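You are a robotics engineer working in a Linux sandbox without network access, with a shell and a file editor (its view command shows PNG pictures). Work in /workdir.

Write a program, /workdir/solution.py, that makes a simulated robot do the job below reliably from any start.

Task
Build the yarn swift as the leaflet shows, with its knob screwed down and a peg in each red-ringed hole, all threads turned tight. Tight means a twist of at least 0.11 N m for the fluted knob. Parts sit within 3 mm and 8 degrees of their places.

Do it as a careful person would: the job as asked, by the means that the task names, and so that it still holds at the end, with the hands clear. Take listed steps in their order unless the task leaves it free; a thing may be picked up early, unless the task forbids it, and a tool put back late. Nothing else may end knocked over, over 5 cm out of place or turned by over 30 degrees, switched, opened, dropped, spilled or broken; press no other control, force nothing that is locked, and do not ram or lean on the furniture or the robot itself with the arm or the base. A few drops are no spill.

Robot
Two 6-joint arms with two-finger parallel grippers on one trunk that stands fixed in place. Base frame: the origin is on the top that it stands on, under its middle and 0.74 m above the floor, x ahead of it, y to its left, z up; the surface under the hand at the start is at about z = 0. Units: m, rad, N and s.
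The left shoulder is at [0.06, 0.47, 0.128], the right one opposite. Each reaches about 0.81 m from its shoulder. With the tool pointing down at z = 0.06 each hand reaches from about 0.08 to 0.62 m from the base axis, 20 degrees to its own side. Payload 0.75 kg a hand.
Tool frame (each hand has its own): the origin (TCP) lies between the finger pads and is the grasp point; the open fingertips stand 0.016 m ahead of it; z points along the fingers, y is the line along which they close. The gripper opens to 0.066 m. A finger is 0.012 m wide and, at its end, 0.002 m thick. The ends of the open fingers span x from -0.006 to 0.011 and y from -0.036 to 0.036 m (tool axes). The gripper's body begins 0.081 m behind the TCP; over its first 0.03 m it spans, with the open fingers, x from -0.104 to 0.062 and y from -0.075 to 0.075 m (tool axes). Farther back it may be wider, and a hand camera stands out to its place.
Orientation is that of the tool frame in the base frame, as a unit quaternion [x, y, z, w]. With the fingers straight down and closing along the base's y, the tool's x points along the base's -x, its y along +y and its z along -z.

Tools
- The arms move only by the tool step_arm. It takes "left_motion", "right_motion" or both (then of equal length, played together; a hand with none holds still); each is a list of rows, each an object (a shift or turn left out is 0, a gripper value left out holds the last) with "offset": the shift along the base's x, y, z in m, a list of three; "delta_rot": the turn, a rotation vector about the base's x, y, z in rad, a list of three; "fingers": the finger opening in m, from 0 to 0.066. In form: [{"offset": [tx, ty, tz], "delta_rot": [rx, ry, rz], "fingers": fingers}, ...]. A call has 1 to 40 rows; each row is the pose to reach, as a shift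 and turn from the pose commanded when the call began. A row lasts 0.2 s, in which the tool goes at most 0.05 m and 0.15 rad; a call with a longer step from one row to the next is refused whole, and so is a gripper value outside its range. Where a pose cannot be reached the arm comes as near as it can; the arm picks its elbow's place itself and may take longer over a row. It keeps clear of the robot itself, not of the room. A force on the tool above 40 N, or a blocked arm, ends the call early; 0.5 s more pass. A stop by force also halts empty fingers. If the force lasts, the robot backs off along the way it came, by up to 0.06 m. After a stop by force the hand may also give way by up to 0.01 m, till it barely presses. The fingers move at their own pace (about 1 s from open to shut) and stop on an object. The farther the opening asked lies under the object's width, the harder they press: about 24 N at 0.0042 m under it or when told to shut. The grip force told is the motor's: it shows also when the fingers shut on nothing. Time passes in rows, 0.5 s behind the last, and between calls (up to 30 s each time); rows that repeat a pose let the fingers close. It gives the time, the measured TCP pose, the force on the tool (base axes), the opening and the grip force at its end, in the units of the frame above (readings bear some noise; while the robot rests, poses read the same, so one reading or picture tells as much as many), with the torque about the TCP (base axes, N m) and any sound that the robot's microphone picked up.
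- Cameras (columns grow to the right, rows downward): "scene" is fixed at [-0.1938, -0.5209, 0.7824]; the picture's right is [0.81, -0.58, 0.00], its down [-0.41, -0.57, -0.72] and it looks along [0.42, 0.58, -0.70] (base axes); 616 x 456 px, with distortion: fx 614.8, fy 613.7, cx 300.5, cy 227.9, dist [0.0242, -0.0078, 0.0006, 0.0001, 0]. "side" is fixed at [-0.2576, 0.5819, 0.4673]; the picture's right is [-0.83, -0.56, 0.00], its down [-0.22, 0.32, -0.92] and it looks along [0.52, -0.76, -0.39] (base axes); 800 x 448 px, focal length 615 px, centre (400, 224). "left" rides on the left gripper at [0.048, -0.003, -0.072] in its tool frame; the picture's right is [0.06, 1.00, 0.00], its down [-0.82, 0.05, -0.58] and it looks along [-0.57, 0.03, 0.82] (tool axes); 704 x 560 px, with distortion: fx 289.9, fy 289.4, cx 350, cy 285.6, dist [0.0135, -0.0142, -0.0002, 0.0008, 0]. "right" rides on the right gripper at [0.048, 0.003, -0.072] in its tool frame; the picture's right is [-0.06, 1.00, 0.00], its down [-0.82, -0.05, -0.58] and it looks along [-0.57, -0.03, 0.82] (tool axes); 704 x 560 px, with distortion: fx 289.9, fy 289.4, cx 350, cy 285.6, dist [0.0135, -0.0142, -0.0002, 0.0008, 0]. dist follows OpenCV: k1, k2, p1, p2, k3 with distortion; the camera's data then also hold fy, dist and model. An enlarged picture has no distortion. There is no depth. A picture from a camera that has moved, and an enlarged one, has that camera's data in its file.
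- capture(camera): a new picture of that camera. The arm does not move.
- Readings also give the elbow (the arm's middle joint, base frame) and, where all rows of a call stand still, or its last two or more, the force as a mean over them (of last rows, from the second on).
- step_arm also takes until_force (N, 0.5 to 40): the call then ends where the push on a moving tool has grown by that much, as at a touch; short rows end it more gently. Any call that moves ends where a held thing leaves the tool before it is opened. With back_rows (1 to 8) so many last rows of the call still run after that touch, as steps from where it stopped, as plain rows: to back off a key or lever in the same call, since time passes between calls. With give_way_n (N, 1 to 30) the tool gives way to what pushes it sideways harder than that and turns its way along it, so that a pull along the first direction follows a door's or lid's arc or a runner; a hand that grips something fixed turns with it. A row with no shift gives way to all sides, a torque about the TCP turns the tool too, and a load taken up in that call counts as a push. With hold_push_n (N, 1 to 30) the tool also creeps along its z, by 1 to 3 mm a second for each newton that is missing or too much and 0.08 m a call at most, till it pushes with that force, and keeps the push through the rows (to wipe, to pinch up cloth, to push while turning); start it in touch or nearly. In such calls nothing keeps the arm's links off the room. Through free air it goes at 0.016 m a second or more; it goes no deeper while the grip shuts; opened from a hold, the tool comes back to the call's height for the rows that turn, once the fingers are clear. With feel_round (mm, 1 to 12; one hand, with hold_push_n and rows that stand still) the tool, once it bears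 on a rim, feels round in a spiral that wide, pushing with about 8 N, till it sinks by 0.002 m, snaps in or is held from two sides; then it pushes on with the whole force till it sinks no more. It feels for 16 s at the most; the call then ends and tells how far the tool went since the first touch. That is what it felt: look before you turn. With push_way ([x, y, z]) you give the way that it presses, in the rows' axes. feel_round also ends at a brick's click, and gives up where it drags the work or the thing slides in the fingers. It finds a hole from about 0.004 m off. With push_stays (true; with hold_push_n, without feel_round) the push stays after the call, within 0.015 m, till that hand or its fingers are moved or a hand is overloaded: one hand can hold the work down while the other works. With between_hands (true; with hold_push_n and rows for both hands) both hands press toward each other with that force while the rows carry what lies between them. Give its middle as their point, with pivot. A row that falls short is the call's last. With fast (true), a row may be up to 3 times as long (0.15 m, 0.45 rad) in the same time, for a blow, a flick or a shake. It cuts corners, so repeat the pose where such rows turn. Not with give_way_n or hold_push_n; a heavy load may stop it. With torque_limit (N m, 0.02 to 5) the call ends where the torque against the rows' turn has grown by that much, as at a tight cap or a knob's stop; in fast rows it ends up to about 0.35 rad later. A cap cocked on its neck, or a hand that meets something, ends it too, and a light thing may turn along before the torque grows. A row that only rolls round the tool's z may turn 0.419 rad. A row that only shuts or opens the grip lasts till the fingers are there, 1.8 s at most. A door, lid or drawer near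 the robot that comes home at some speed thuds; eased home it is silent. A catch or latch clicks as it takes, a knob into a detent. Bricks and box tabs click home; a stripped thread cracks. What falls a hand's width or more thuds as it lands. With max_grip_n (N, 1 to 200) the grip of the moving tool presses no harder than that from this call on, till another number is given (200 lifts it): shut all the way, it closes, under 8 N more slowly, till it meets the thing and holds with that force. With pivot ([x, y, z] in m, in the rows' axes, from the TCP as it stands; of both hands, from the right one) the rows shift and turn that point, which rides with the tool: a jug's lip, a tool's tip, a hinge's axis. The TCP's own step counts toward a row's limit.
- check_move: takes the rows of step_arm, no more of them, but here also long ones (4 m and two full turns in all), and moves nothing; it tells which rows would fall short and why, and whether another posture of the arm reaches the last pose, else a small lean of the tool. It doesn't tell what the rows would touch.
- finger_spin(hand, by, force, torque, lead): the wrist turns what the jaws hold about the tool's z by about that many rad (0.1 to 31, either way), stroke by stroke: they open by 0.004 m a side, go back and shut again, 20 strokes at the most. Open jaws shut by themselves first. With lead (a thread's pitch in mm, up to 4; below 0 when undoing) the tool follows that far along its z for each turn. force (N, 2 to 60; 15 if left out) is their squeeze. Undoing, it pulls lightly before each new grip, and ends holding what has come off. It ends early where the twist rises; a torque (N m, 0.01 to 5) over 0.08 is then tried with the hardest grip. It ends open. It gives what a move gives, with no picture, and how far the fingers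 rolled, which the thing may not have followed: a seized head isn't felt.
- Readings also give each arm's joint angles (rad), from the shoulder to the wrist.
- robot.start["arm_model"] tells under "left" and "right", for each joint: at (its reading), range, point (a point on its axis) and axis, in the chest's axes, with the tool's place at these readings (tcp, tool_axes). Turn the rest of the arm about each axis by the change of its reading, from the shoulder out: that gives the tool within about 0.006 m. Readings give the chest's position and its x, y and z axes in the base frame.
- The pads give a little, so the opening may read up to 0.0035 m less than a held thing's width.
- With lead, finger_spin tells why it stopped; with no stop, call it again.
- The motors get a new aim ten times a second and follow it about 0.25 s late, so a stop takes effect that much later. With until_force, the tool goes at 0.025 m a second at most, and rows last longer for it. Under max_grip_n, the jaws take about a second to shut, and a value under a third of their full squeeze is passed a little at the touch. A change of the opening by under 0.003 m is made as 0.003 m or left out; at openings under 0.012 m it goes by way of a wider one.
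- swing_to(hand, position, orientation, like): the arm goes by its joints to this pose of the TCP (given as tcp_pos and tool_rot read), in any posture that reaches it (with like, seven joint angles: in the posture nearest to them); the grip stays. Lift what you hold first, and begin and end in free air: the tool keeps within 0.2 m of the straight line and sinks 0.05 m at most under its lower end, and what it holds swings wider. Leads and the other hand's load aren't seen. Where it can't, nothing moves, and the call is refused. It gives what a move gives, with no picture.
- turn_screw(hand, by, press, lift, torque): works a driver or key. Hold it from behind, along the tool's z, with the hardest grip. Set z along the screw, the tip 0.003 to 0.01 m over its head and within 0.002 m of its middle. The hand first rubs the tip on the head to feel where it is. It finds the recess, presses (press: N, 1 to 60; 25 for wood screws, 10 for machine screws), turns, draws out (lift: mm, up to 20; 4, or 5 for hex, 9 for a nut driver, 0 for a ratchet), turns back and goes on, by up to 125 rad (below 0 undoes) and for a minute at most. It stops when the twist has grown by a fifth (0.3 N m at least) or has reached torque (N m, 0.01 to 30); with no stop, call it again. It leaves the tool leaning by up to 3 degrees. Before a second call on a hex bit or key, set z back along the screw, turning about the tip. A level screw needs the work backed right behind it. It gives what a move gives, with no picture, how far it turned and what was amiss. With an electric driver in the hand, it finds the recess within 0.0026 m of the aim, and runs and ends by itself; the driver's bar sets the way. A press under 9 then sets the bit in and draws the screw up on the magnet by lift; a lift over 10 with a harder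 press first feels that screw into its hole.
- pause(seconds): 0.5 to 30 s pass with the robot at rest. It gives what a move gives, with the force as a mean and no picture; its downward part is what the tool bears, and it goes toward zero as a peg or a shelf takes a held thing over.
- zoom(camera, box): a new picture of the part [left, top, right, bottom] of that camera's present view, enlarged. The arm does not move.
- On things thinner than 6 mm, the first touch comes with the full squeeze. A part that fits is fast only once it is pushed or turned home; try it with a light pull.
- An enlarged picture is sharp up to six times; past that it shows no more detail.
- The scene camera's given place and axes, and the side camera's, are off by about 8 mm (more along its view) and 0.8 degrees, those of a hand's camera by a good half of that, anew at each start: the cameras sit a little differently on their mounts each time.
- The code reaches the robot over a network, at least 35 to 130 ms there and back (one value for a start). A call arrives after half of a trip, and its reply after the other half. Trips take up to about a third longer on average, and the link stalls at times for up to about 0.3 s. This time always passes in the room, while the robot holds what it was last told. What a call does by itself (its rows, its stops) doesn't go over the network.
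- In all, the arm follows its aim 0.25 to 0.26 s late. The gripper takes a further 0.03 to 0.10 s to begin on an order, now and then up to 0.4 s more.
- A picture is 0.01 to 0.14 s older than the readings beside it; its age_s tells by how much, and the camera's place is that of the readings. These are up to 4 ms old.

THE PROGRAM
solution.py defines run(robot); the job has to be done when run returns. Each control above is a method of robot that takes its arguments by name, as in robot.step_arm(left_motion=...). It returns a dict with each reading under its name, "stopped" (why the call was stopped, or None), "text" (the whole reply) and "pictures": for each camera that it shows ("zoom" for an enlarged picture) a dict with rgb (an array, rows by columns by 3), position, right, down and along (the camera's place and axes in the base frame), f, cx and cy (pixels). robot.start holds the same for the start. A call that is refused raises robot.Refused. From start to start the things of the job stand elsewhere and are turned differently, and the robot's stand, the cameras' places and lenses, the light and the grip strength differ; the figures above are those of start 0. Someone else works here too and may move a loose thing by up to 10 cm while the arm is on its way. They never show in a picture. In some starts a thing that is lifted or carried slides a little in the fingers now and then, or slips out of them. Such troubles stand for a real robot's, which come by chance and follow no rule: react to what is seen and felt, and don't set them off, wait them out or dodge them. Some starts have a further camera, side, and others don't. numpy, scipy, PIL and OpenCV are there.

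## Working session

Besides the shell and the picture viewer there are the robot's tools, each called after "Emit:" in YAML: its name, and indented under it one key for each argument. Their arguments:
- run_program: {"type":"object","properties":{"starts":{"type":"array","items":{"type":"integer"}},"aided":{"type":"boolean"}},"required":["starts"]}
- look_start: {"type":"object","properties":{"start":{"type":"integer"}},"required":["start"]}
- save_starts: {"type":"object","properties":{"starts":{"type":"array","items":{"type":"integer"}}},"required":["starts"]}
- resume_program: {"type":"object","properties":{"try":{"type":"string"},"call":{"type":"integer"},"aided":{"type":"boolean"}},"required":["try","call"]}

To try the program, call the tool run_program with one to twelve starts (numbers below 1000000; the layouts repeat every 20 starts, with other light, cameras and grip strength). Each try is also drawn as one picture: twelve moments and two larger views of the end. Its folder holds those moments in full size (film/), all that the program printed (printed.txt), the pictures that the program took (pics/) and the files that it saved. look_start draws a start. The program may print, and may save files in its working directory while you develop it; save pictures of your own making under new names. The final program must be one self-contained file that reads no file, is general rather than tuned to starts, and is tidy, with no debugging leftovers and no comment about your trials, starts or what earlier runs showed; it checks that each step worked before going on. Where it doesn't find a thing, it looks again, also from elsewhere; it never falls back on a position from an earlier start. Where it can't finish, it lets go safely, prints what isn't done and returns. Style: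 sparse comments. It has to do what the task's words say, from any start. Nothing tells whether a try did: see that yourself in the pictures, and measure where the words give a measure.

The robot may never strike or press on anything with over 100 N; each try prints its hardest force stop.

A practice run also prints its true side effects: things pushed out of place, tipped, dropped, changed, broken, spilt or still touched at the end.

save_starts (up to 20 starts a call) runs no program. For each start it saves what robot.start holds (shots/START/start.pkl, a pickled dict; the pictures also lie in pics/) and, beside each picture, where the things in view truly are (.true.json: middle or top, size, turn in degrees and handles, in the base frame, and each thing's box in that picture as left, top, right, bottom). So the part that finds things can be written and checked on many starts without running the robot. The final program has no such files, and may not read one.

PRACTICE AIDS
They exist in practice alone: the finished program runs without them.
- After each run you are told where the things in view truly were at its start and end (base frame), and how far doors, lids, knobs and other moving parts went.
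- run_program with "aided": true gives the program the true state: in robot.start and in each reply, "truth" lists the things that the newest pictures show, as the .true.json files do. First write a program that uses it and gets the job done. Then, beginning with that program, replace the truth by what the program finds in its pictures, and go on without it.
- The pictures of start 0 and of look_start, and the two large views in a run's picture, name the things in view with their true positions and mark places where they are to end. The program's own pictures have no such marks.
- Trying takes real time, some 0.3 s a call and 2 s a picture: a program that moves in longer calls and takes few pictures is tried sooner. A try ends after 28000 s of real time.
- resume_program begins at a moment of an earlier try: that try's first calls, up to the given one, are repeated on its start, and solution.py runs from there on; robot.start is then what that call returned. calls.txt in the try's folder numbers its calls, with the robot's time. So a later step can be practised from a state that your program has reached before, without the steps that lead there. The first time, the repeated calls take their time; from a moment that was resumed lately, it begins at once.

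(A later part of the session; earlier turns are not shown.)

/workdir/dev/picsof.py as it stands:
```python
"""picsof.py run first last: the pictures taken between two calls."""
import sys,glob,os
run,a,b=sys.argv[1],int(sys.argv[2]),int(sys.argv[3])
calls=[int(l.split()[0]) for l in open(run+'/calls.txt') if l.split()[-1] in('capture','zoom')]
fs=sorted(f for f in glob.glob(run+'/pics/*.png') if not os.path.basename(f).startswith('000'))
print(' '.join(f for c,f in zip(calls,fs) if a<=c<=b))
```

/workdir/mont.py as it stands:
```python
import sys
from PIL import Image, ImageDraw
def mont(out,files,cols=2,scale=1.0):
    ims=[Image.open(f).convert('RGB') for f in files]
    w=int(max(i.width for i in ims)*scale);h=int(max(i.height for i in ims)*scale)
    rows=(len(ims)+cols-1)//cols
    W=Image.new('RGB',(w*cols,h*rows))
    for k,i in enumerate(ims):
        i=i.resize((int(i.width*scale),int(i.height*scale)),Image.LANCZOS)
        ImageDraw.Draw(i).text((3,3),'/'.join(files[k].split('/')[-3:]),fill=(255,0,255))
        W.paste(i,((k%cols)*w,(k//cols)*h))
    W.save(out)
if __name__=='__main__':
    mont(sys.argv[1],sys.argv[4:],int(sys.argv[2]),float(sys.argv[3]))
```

View /workdir/runs/059_start3011/film.png

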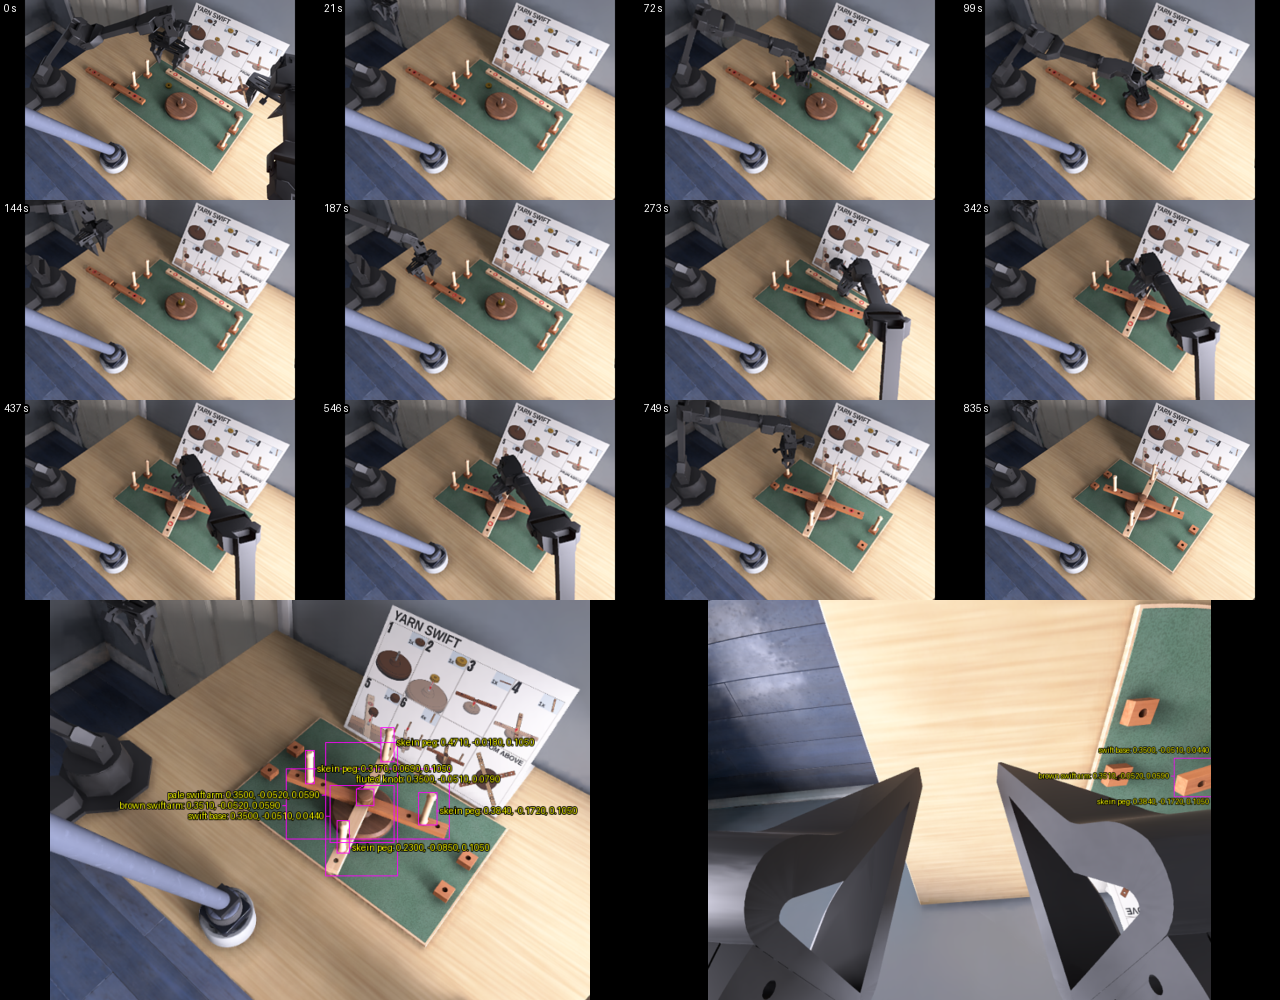

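Emit:
run_program:
  starts: [3012,3013,3014,3015,3016,3017,3018,3019,3020,3021,3024,3027]

```text
start 3012: the program ran to its end; ended at 727 s after 346 calls; force stops 0; side effects: none; picture: runs/060_start3012/film.png
truly, at the start (base frame, m): swift base middle [0.367, 0.08, 0.044], turned 90.0 degrees; thick bearing washer middle [0.465, 0.276, 0.013], turned 17.0 degrees; brown swift arm middle [0.18, 0.18, 0.016], turned -69.0 degrees; pale swift arm middle [0.469, 0.052, 0.017], turned -89.0 degrees; skein peg middle [0.393, -0.179, 0.063], turned -89.0 degrees; skein peg middle [0.384, 0.28, 0.063], turned -89.0 degrees; skein peg middle [0.303, -0.181, 0.063], turned -89.0 degrees; skein peg middle [0.294, 0.279, 0.063], turned -89.0 degrees; fluted knob middle [0.411, -0.116, 0.02], turned 8.0 degrees; green felt board middle [0.354, 0.05, 0.013], turned -89.0 degrees; swift leaflet middle [0.63, 0.05, 0.133], turned -90.0 degrees
truly, at the end (base frame, m): swift base middle [0.366, 0.081, 0.044], turned 90.0 degrees; thick bearing washer middle [0.366, 0.081, 0.047], turned 68.0 degrees; brown swift arm middle [0.366, 0.081, 0.059], turned -105.0 degrees; pale swift arm middle [0.367, 0.08, 0.059], turned -15.0 degrees; skein peg middle [0.334, -0.04, 0.105], turned -60.0 degrees; skein peg middle [0.399, 0.202, 0.105], turned -89.0 degrees; skein peg middle [0.246, 0.113, 0.107], turned -59.0 degrees; skein peg middle [0.488, 0.048, 0.103], turned -105.0 degrees; fluted knob middle [0.366, 0.081, 0.079], turned 133.0 degrees
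Starting over from here: the pale bar is not where it was

start 3013: the program ran to its end; ended at 1043 s after 454 calls; force stops 0; side effects: none; picture: runs/060_start3013/film.png
truly, at the start (base frame, m): swift base middle [0.346, -0.023, 0.044], turned 8.0 degrees; thick bearing washer middle [0.412, 0.146, 0.013], turned -151.0 degrees; brown swift arm middle [0.235, 0.0, 0.017], turned -90.0 degrees; pale swift arm middle [0.475, 0.0, 0.017], turned -90.0 degrees; skein peg middle [0.395, -0.23, 0.063], turned -90.0 degrees; skein peg middle [0.395, 0.23, 0.063], turned -90.0 degrees; skein peg middle [0.305, -0.23, 0.063], turned -90.0 degrees; skein peg middle [0.305, 0.23, 0.063], turned -90.0 degrees; fluted knob middle [0.359, -0.145, 0.02], turned 158.0 degrees; green felt board middle [0.36, 0.0, 0.013], turned -90.0 degrees; swift leaflet middle [0.63, -0.02, 0.133], turned -90.0 degrees
truly, at the end (base frame, m): swift base middle [0.344, -0.024, 0.044], turned 8.0 degrees; thick bearing washer middle [0.345, -0.023, 0.047], turned 175.0 degrees; brown swift arm middle [0.345, -0.023, 0.059], turned -76.0 degrees; pale swift arm middle [0.345, -0.023, 0.059], turned -164.0 degrees; skein peg middle [0.224, -0.057, 0.105], turned -61.0 degrees; skein peg middle [0.314, 0.098, 0.105], turned -119.0 degrees; skein peg middle [0.375, -0.144, 0.105], turned -89.0 degrees; skein peg middle [0.465, 0.01, 0.105], turned -90.0 degrees; fluted knob middle [0.344, -0.024, 0.079], turned -91.0 degrees
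Starting over from here: the pale bar is out of reach
Starting over from here: the pale bar is out of reach
Starting over from here: the knob is not where it was

start 3014: the program ran to its end; ended at 1430 s after 439 calls; force stops 0; side effects: none; picture: runs/060_start3014/film.png
truly, at the start (base frame, m): swift base middle [0.35, 0.05, 0.044], turned -90.0 degrees; thick bearing washer middle [0.392, 0.22, 0.013], turned 70.0 degrees; brown swift arm middle [0.223, 0.308, 0.017], turned -83.0 degrees; pale swift arm middle [0.476, 0.004, 0.017], turned -90.0 degrees; skein peg middle [0.395, -0.18, 0.063], turned -90.0 degrees; skein peg middle [0.395, 0.28, 0.063], turned -90.0 degrees; skein peg middle [0.305, -0.18, 0.063], turned -90.0 degrees; skein peg middle [0.305, 0.28, 0.063], turned -90.0 degrees; fluted knob middle [0.39, -0.071, 0.02], turned 40.0 degrees; green felt board middle [0.36, 0.05, 0.013], turned -90.0 degrees; swift leaflet middle [0.63, 0.05, 0.133], turned -90.0 degrees
truly, at the end (base frame, m): swift base middle [0.35, 0.05, 0.044], turned -90.0 degrees; thick bearing washer middle [0.35, 0.05, 0.047], turned -54.0 degrees; brown swift arm middle [0.169, 0.32, 0.008], turned -94.0 degrees; pale swift arm middle [0.476, 0.004, 0.017], turned -90.0 degrees; skein peg middle [0.395, -0.18, 0.063], turned -90.0 degrees; skein peg middle [0.395, 0.28, 0.063], turned -90.0 degrees; skein peg middle [0.305, -0.18, 0.063], turned -90.0 degrees; skein peg middle [0.305, 0.28, 0.063], turned -90.0 degrees; fluted knob middle [0.39, -0.071, 0.02], turned 40.0 degrees
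Starting over from here: stopped in row 11 (left hand): the held thing left the tool; the commanded pose is now the measured one
Starting over from here: not found: brown bar
Starting over from here: not found: brown bar
Starting over from here: not found: brown bar
Starting over from here: not found: brown bar
Starting over from here: not found: brown bar
Not done: brown bar on the washer
Not done: pale bar across the brown one
Not done: knob on the thread
Not done: knob turned tight
Not done: a peg in a red-ringed hole
Not done: a peg in a red-ringed hole
Not done: a peg in a red-ringed hole
Not done: a peg in a red-ringed hole

start 3015: the program ran to its end; ended at 749 s after 350 calls; force stops 0; side effects: none; picture: runs/060_start3015/film.png
truly, at the start (base frame, m): swift base middle [0.352, 0.122, 0.044], turned -99.0 degrees; thick bearing washer middle [0.453, 0.252, 0.013], turned -26.0 degrees; brown swift arm middle [0.197, 0.166, 0.017], turned 78.0 degrees; pale swift arm middle [0.472, 0.044, 0.017], turned 90.0 degrees; skein peg middle [0.39, -0.128, 0.063], turned -88.0 degrees; skein peg middle [0.375, 0.332, 0.063], turned -88.0 degrees; skein peg middle [0.3, -0.131, 0.063], turned -88.0 degrees; skein peg middle [0.286, 0.329, 0.063], turned -88.0 degrees; fluted knob middle [0.397, -0.054, 0.02], turned -9.0 degrees; green felt board middle [0.348, 0.101, 0.013], turned -88.0 degrees; swift leaflet middle [0.63, 0.05, 0.133], turned -90.0 degrees
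truly, at the end (base frame, m): swift base middle [0.351, 0.123, 0.044], turned -100.0 degrees; thick bearing washer middle [0.351, 0.123, 0.047], turned -44.0 degrees; brown swift arm middle [0.351, 0.123, 0.059], turned 84.0 degrees; pale swift arm middle [0.352, 0.123, 0.059], turned 174.0 degrees; skein peg middle [0.338, -0.001, 0.105], turned -77.0 degrees; skein peg middle [0.228, 0.136, 0.107], turned -107.0 degrees; skein peg middle [0.477, 0.11, 0.103], turned -63.0 degrees; skein peg middle [0.365, 0.247, 0.105], turned -104.0 degrees; fluted knob middle [0.351, 0.123, 0.079], turned 111.0 degrees

start 3016: the program ran to its end; ended at 766 s after 357 calls; force stops 0; side effects: none; picture: runs/060_start3016/film.png
truly, at the start (base frame, m): swift base middle [0.361, -0.042, 0.044], turned -74.0 degrees; thick bearing washer middle [0.284, 0.082, 0.013], turned -122.0 degrees; brown swift arm middle [0.133, -0.104, 0.016], turned -73.0 degrees; pale swift arm middle [0.4, 0.269, 0.017], turned 91.0 degrees; skein peg middle [0.344, -0.177, 0.063], turned -89.0 degrees; skein peg middle [0.336, 0.282, 0.063], turned -89.0 degrees; skein peg middle [0.254, -0.179, 0.063], turned -89.0 degrees; skein peg middle [0.246, 0.281, 0.063], turned -89.0 degrees; fluted knob middle [0.421, -0.168, 0.02], turned -57.0 degrees; green felt board middle [0.305, 0.052, 0.013], turned -89.0 degrees; swift leaflet middle [0.58, 0.05, 0.133], turned -90.0 degrees
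truly, at the end (base frame, m): swift base middle [0.34, -0.023, 0.044], turned -66.0 degrees; thick bearing washer middle [0.34, -0.022, 0.047], turned -96.0 degrees; brown swift arm middle [0.34, -0.023, 0.059], turned -138.0 degrees; pale swift arm middle [0.341, -0.023, 0.059], turned -47.0 degrees; skein peg middle [0.426, -0.115, 0.103], turned -78.0 degrees; skein peg middle [0.256, 0.068, 0.107], turned -122.0 degrees; skein peg middle [0.248, -0.107, 0.105], turned -86.0 degrees; skein peg middle [0.433, 0.061, 0.105], turned -89.0 degrees; fluted knob middle [0.34, -0.023, 0.079], turned -78.0 degrees

start 3017: the program ran to its end; ended at 809 s after 392 calls; force stops 0; side effects: none; picture: runs/060_start3017/film.png
truly, at the start (base frame, m): swift base middle [0.296, 0.056, 0.044], turned -90.0 degrees; thick bearing washer middle [0.317, 0.162, 0.013], turned 22.0 degrees; brown swift arm middle [0.138, 0.139, 0.017], turned -74.0 degrees; pale swift arm middle [0.421, 0.057, 0.017], turned -90.0 degrees; skein peg middle [0.343, -0.174, 0.063], turned -90.0 degrees; skein peg middle [0.34, 0.286, 0.063], turned -90.0 degrees; skein peg middle [0.253, -0.174, 0.063], turned -90.0 degrees; skein peg middle [0.25, 0.286, 0.063], turned -90.0 degrees; fluted knob middle [0.297, -0.094, 0.02], turned -90.0 degrees; green felt board middle [0.306, 0.056, 0.013], turned -90.0 degrees; swift leaflet middle [0.582, 0.061, 0.133], turned -90.0 degrees
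truly, at the end (base frame, m): swift base middle [0.296, 0.058, 0.044], turned -92.0 degrees; thick bearing washer middle [0.295, 0.057, 0.047], turned 41.0 degrees; brown swift arm middle [0.296, 0.058, 0.059], turned -66.0 degrees; pale swift arm middle [0.296, 0.058, 0.059], turned 24.0 degrees; skein peg middle [0.347, -0.056, 0.105], turned -76.0 degrees; skein peg middle [0.246, 0.172, 0.105], turned -120.0 degrees; skein peg middle [0.182, 0.008, 0.107], turned -73.0 degrees; skein peg middle [0.411, 0.108, 0.103], turned -91.0 degrees; fluted knob middle [0.296, 0.058, 0.079], turned -22.0 degrees

start 3018: the program ran to its end; ended at 767 s after 355 calls; force stops 0; side effects: none; picture: runs/060_start3018/film.png
truly, at the start (base frame, m): swift base middle [0.292, 0.053, 0.044], turned -92.0 degrees; thick bearing washer middle [0.298, 0.243, 0.013], turned 38.0 degrees; brown swift arm middle [0.17, 0.032, 0.017], turned 84.0 degrees; pale swift arm middle [0.423, 0.106, 0.017], turned -99.0 degrees; skein peg middle [0.33, -0.178, 0.063], turned -92.0 degrees; skein peg middle [0.343, 0.281, 0.063], turned -92.0 degrees; skein peg middle [0.24, -0.176, 0.063], turned -92.0 degrees; skein peg middle [0.253, 0.284, 0.063], turned -92.0 degrees; fluted knob middle [0.405, -0.161, 0.02], turned 99.0 degrees; green felt board middle [0.302, 0.052, 0.013], turned -92.0 degrees; swift leaflet middle [0.58, 0.05, 0.133], turned -90.0 degrees
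truly, at the end (base frame, m): swift base middle [0.291, 0.053, 0.044], turned -92.0 degrees; thick bearing washer middle [0.29, 0.053, 0.047], turned 52.0 degrees; brown swift arm middle [0.291, 0.054, 0.059], turned 91.0 degrees; pale swift arm middle [0.292, 0.053, 0.059], turned 2.0 degrees; skein peg middle [0.294, -0.071, 0.105], turned -75.0 degrees; skein peg middle [0.417, 0.057, 0.103], turned -104.0 degrees; skein peg middle [0.167, 0.05, 0.107], turned -74.0 degrees; skein peg middle [0.289, 0.179, 0.105], turned -90.0 degrees; fluted knob middle [0.291, 0.053, 0.079], turned -60.0 degrees

start 3019: the program ran to its end; ended at 919 s after 459 calls; force stops 0; side effects: none; picture: runs/060_start3019/film.png
truly, at the start (base frame, m): swift base middle [0.3, 0.0, 0.044], turned -90.0 degrees; thick bearing washer middle [0.422, 0.224, 0.013], turned 161.0 degrees; brown swift arm middle [0.15, -0.1, 0.017], turned -79.0 degrees; pale swift arm middle [0.425, 0.0, 0.017], turned -90.0 degrees; skein peg middle [0.345, -0.23, 0.063], turned -90.0 degrees; skein peg middle [0.345, 0.23, 0.063], turned -90.0 degrees; skein peg middle [0.255, -0.23, 0.063], turned -90.0 degrees; skein peg middle [0.255, 0.23, 0.063], turned -90.0 degrees; fluted knob middle [0.448, -0.223, 0.02], turned -91.0 degrees; door lever middle [0.722, 0.711, 0.281], turned to -0.0 degrees (shut 0.0, open 40.0)
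truly, at the end (base frame, m): swift base middle [0.299, 0.0, 0.044], turned -90.0 degrees; thick bearing washer middle [0.299, 0.0, 0.047], turned 128.0 degrees; brown swift arm middle [0.299, -0.001, 0.059], turned -106.0 degrees; pale swift arm middle [0.3, -0.001, 0.059], turned -15.0 degrees; skein peg middle [0.421, -0.034, 0.103], turned -116.0 degrees; skein peg middle [0.18, 0.032, 0.107], turned -120.0 degrees; skein peg middle [0.265, -0.121, 0.105], turned -75.0 degrees; skein peg middle [0.333, 0.12, 0.105], turned -94.0 degrees; fluted knob middle [0.299, 0.0, 0.079], turned 119.0 degrees
truly, parts that move: door lever turns from 0 (shut) to 40 (open) degrees: -0 at the start, -0 to -0 on the way, -0 at the end

start 3020: the program ran to its end; ended at 818 s after 380 calls; force stops 0; side effects: none; picture: runs/060_start3020/film.png
truly, at the start (base frame, m): swift base middle [0.25, 0.0, 0.044], turned -90.0 degrees; thick bearing washer middle [0.247, 0.104, 0.013], turned 97.0 degrees; brown swift arm middle [0.135, 0.0, 0.017], turned -90.0 degrees; pale swift arm middle [0.36, -0.042, 0.017], turned 93.0 degrees; skein peg middle [0.295, -0.23, 0.063], turned -90.0 degrees; skein peg middle [0.295, 0.23, 0.063], turned -90.0 degrees; skein peg middle [0.205, -0.23, 0.063], turned -90.0 degrees; skein peg middle [0.205, 0.23, 0.063], turned -90.0 degrees; fluted knob middle [0.285, -0.157, 0.02], turned 104.0 degrees; green felt board middle [0.26, 0.0, 0.013], turned -90.0 degrees; swift leaflet middle [0.53, 0.0, 0.133], turned -90.0 degrees
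truly, at the end (base frame, m): swift base middle [0.249, 0.001, 0.044], turned -92.0 degrees; thick bearing washer middle [0.248, 0.001, 0.047], turned 81.0 degrees; brown swift arm middle [0.249, 0.001, 0.059], turned -109.0 degrees; pale swift arm middle [0.249, 0.001, 0.059], turned -19.0 degrees; skein peg middle [0.209, -0.118, 0.105], turned -62.0 degrees; skein peg middle [0.131, 0.041, 0.107], turned -120.0 degrees; skein peg middle [0.368, -0.04, 0.103], turned -91.0 degrees; skein peg middle [0.289, 0.119, 0.105], turned -92.0 degrees; fluted knob middle [0.249, 0.001, 0.079], turned -100.0 degrees
truly, parts that move: door lever turns from 0 (shut) to 40 (open) degrees: -0 at the start, -0 to -0 on the way, -0 at the end

start 3021: the program ran to its end; ended at 845 s after 388 calls; force stops 0; side effects: none; picture: runs/060_start3021/film.png
truly, at the start (base frame, m): swift base middle [0.35, 0.05, 0.044], turned -90.0 degrees; thick bearing washer middle [0.367, 0.236, 0.013], turned 152.0 degrees; brown swift arm middle [0.206, 0.037, 0.017], turned -102.0 degrees; pale swift arm middle [0.475, 0.05, 0.017], turned -90.0 degrees; skein peg middle [0.395, -0.18, 0.063], turned -90.0 degrees; skein peg middle [0.395, 0.28, 0.063], turned -90.0 degrees; skein peg middle [0.305, -0.18, 0.063], turned -90.0 degrees; skein peg middle [0.305, 0.28, 0.063], turned -90.0 degrees; fluted knob middle [0.411, -0.11, 0.02], turned 135.0 degrees; green felt board middle [0.36, 0.05, 0.013], turned -90.0 degrees; swift leaflet middle [0.63, 0.05, 0.133], turned -90.0 degrees
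truly, at the end (base frame, m): swift base middle [0.35, 0.052, 0.044], turned -90.0 degrees; thick bearing washer middle [0.349, 0.052, 0.047], turned 37.0 degrees; brown swift arm middle [0.35, 0.052, 0.059], turned -91.0 degrees; pale swift arm middle [0.35, 0.052, 0.059], turned 0.0 degrees; skein peg middle [0.348, -0.073, 0.105], turned -76.0 degrees; skein peg middle [0.476, 0.053, 0.103], turned -104.0 degrees; skein peg middle [0.226, 0.052, 0.107], turned -57.0 degrees; skein peg middle [0.352, 0.177, 0.105], turned -91.0 degrees; fluted knob middle [0.35, 0.052, 0.079], turned -158.0 degrees

start 3024: the program ran to its end; ended at 872 s after 407 calls; force stops 0; side effects: none; picture: runs/060_start3024/film.png
truly, at the start (base frame, m): swift base middle [0.325, 0.074, 0.044], turned -88.0 degrees; thick bearing washer middle [0.254, 0.188, 0.013], turned 165.0 degrees; brown swift arm middle [0.236, -0.251, 0.008], turned 175.0 degrees; pale swift arm middle [0.242, -0.056, 0.017], turned -3.0 degrees; skein peg middle [0.292, -0.171, 0.063], turned -90.0 degrees; skein peg middle [0.291, 0.289, 0.063], turned -90.0 degrees; skein peg middle [0.202, -0.171, 0.063], turned -90.0 degrees; skein peg middle [0.201, 0.289, 0.063], turned -90.0 degrees; fluted knob middle [0.244, -0.132, 0.02], turned 98.0 degrees; swift leaflet middle [0.53, 0.05, 0.133], turned -90.0 degrees; green felt board middle [0.257, 0.059, 0.013], turned -90.0 degrees
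truly, at the end (base frame, m): swift base middle [0.286, 0.074, 0.044], turned -84.0 degrees; thick bearing washer middle [0.285, 0.074, 0.047], turned 151.0 degrees; brown swift arm middle [0.285, 0.074, 0.059], turned -32.0 degrees; pale swift arm middle [0.285, 0.073, 0.059], turned 58.0 degrees; skein peg middle [0.219, -0.033, 0.104], turned -60.0 degrees; skein peg middle [0.351, 0.179, 0.106], turned -90.0 degrees; skein peg middle [0.391, 0.007, 0.105], turned -90.0 degrees; skein peg middle [0.179, 0.14, 0.105], turned -121.0 degrees; fluted knob middle [0.286, 0.074, 0.079], turned 131.0 degrees
Starting over from here: the knob sits askew in the fingers

start 3027: the program ran to its end; ended at 832 s after 399 calls; force stops 0; side effects: none; picture: runs/060_start3027/film.png
truly, at the start (base frame, m): swift base middle [0.35, 0.05, 0.044], turned -90.0 degrees; thick bearing washer middle [0.368, 0.216, 0.013], turned -143.0 degrees; brown swift arm middle [0.219, -0.117, 0.017], turned 89.0 degrees; pale swift arm middle [0.474, -0.093, 0.017], turned -95.0 degrees; skein peg middle [0.395, -0.18, 0.063], turned -90.0 degrees; skein peg middle [0.395, 0.28, 0.063], turned -90.0 degrees; skein peg middle [0.305, -0.18, 0.063], turned -90.0 degrees; skein peg middle [0.305, 0.28, 0.063], turned -90.0 degrees; fluted knob middle [0.407, -0.075, 0.02], turned 100.0 degrees; green felt board middle [0.36, 0.05, 0.013], turned -90.0 degrees; swift leaflet middle [0.63, 0.05, 0.133], turned -90.0 degrees
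truly, at the end (base frame, m): swift base middle [0.349, 0.052, 0.044], turned -91.0 degrees; thick bearing washer middle [0.349, 0.052, 0.047], turned -68.0 degrees; brown swift arm middle [0.349, 0.051, 0.059], turned 88.0 degrees; pale swift arm middle [0.349, 0.051, 0.059], turned 178.0 degrees; skein peg middle [0.224, 0.055, 0.105], turned -61.0 degrees; skein peg middle [0.353, 0.177, 0.105], turned -104.0 degrees; skein peg middle [0.345, -0.073, 0.105], turned -75.0 degrees; skein peg middle [0.474, 0.048, 0.105], turned -96.0 degrees; fluted knob middle [0.349, 0.052, 0.079], turned -162.0 degrees
Starting over from here: the knob is not where it was
```

View /workdir/runs/060_start3014/film.png

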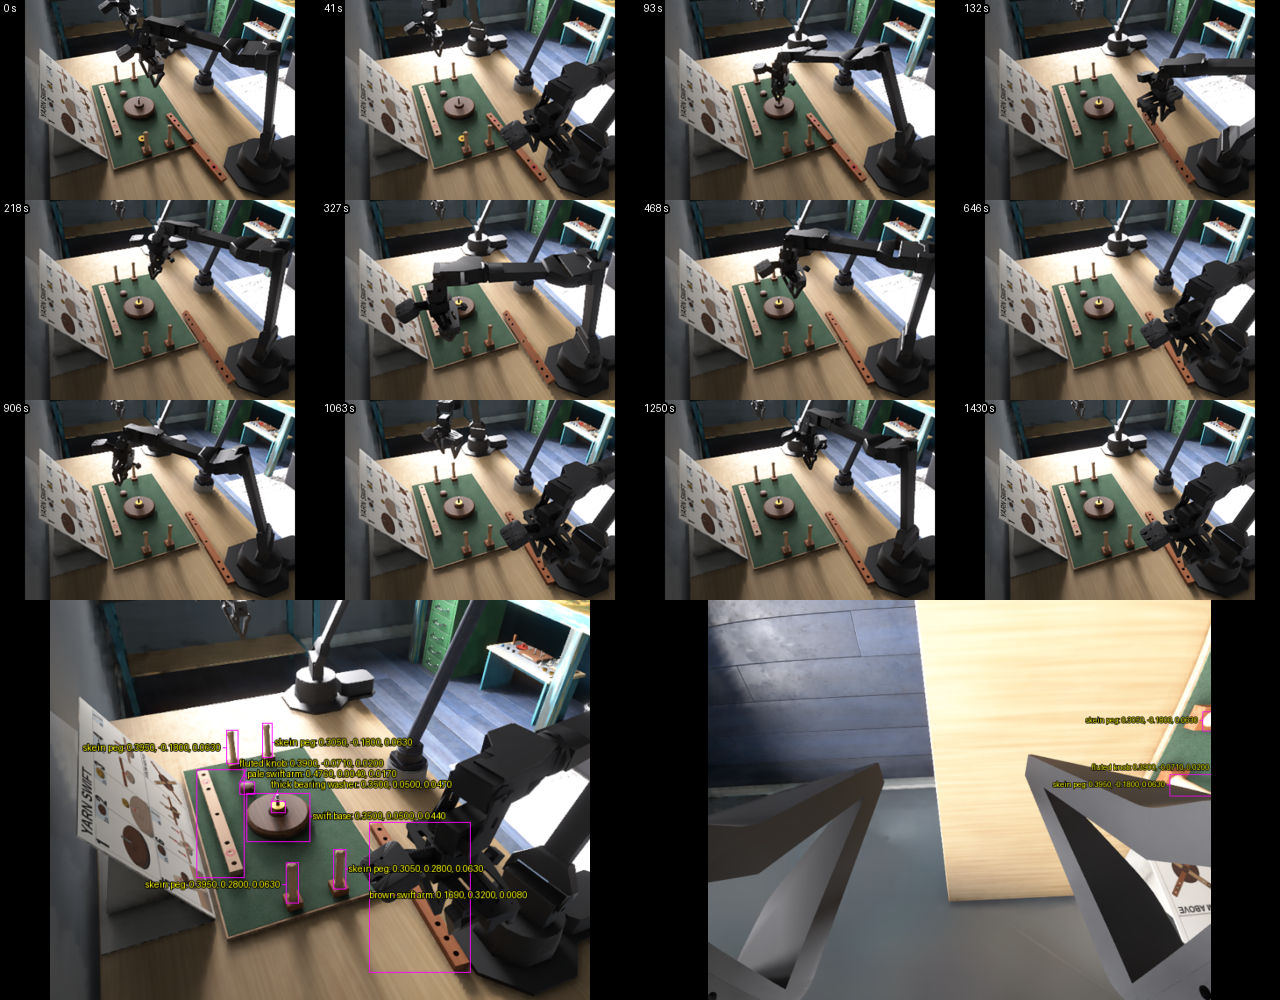

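```bash
cd /workdir; R=runs/060_start3014; grep pause $R/calls.txt | tr '\n' ';'; a=$(grep pause $R/calls.txt | head -1 | awk '{print $1}'); python dev/picsof.py $R $((a-6)) $((a+22)); python mont.py /tmp/m.png 3 0.6 $(python dev/picsof.py $R $((a-4)) $((a+22)) | tr ' ' '\n' | head -9)
```

```text
55 131.1 s pause;134 416.1 s pause;210 689.8 s pause;286 961.3 s pause;362 1197.5 s pause;runs/060_start3014/pics/062_left.png runs/060_start3014/pics/067_left.png runs/060_start3014/pics/073_left.png runs/060_start3014/pics/078_zoom.png runs/060_start3014/pics/079_zoom.png runs/060_start3014/pics/082_left.png runs/060_start3014/pics/084_left.png runs/060_start3014/pics/087_left.png runs/060_start3014/pics/089_left.png runs/060_start3014/pics/092_left.png runs/060_start3014/pics/094_left.png runs/060_start3014/pics/097_left.png
```

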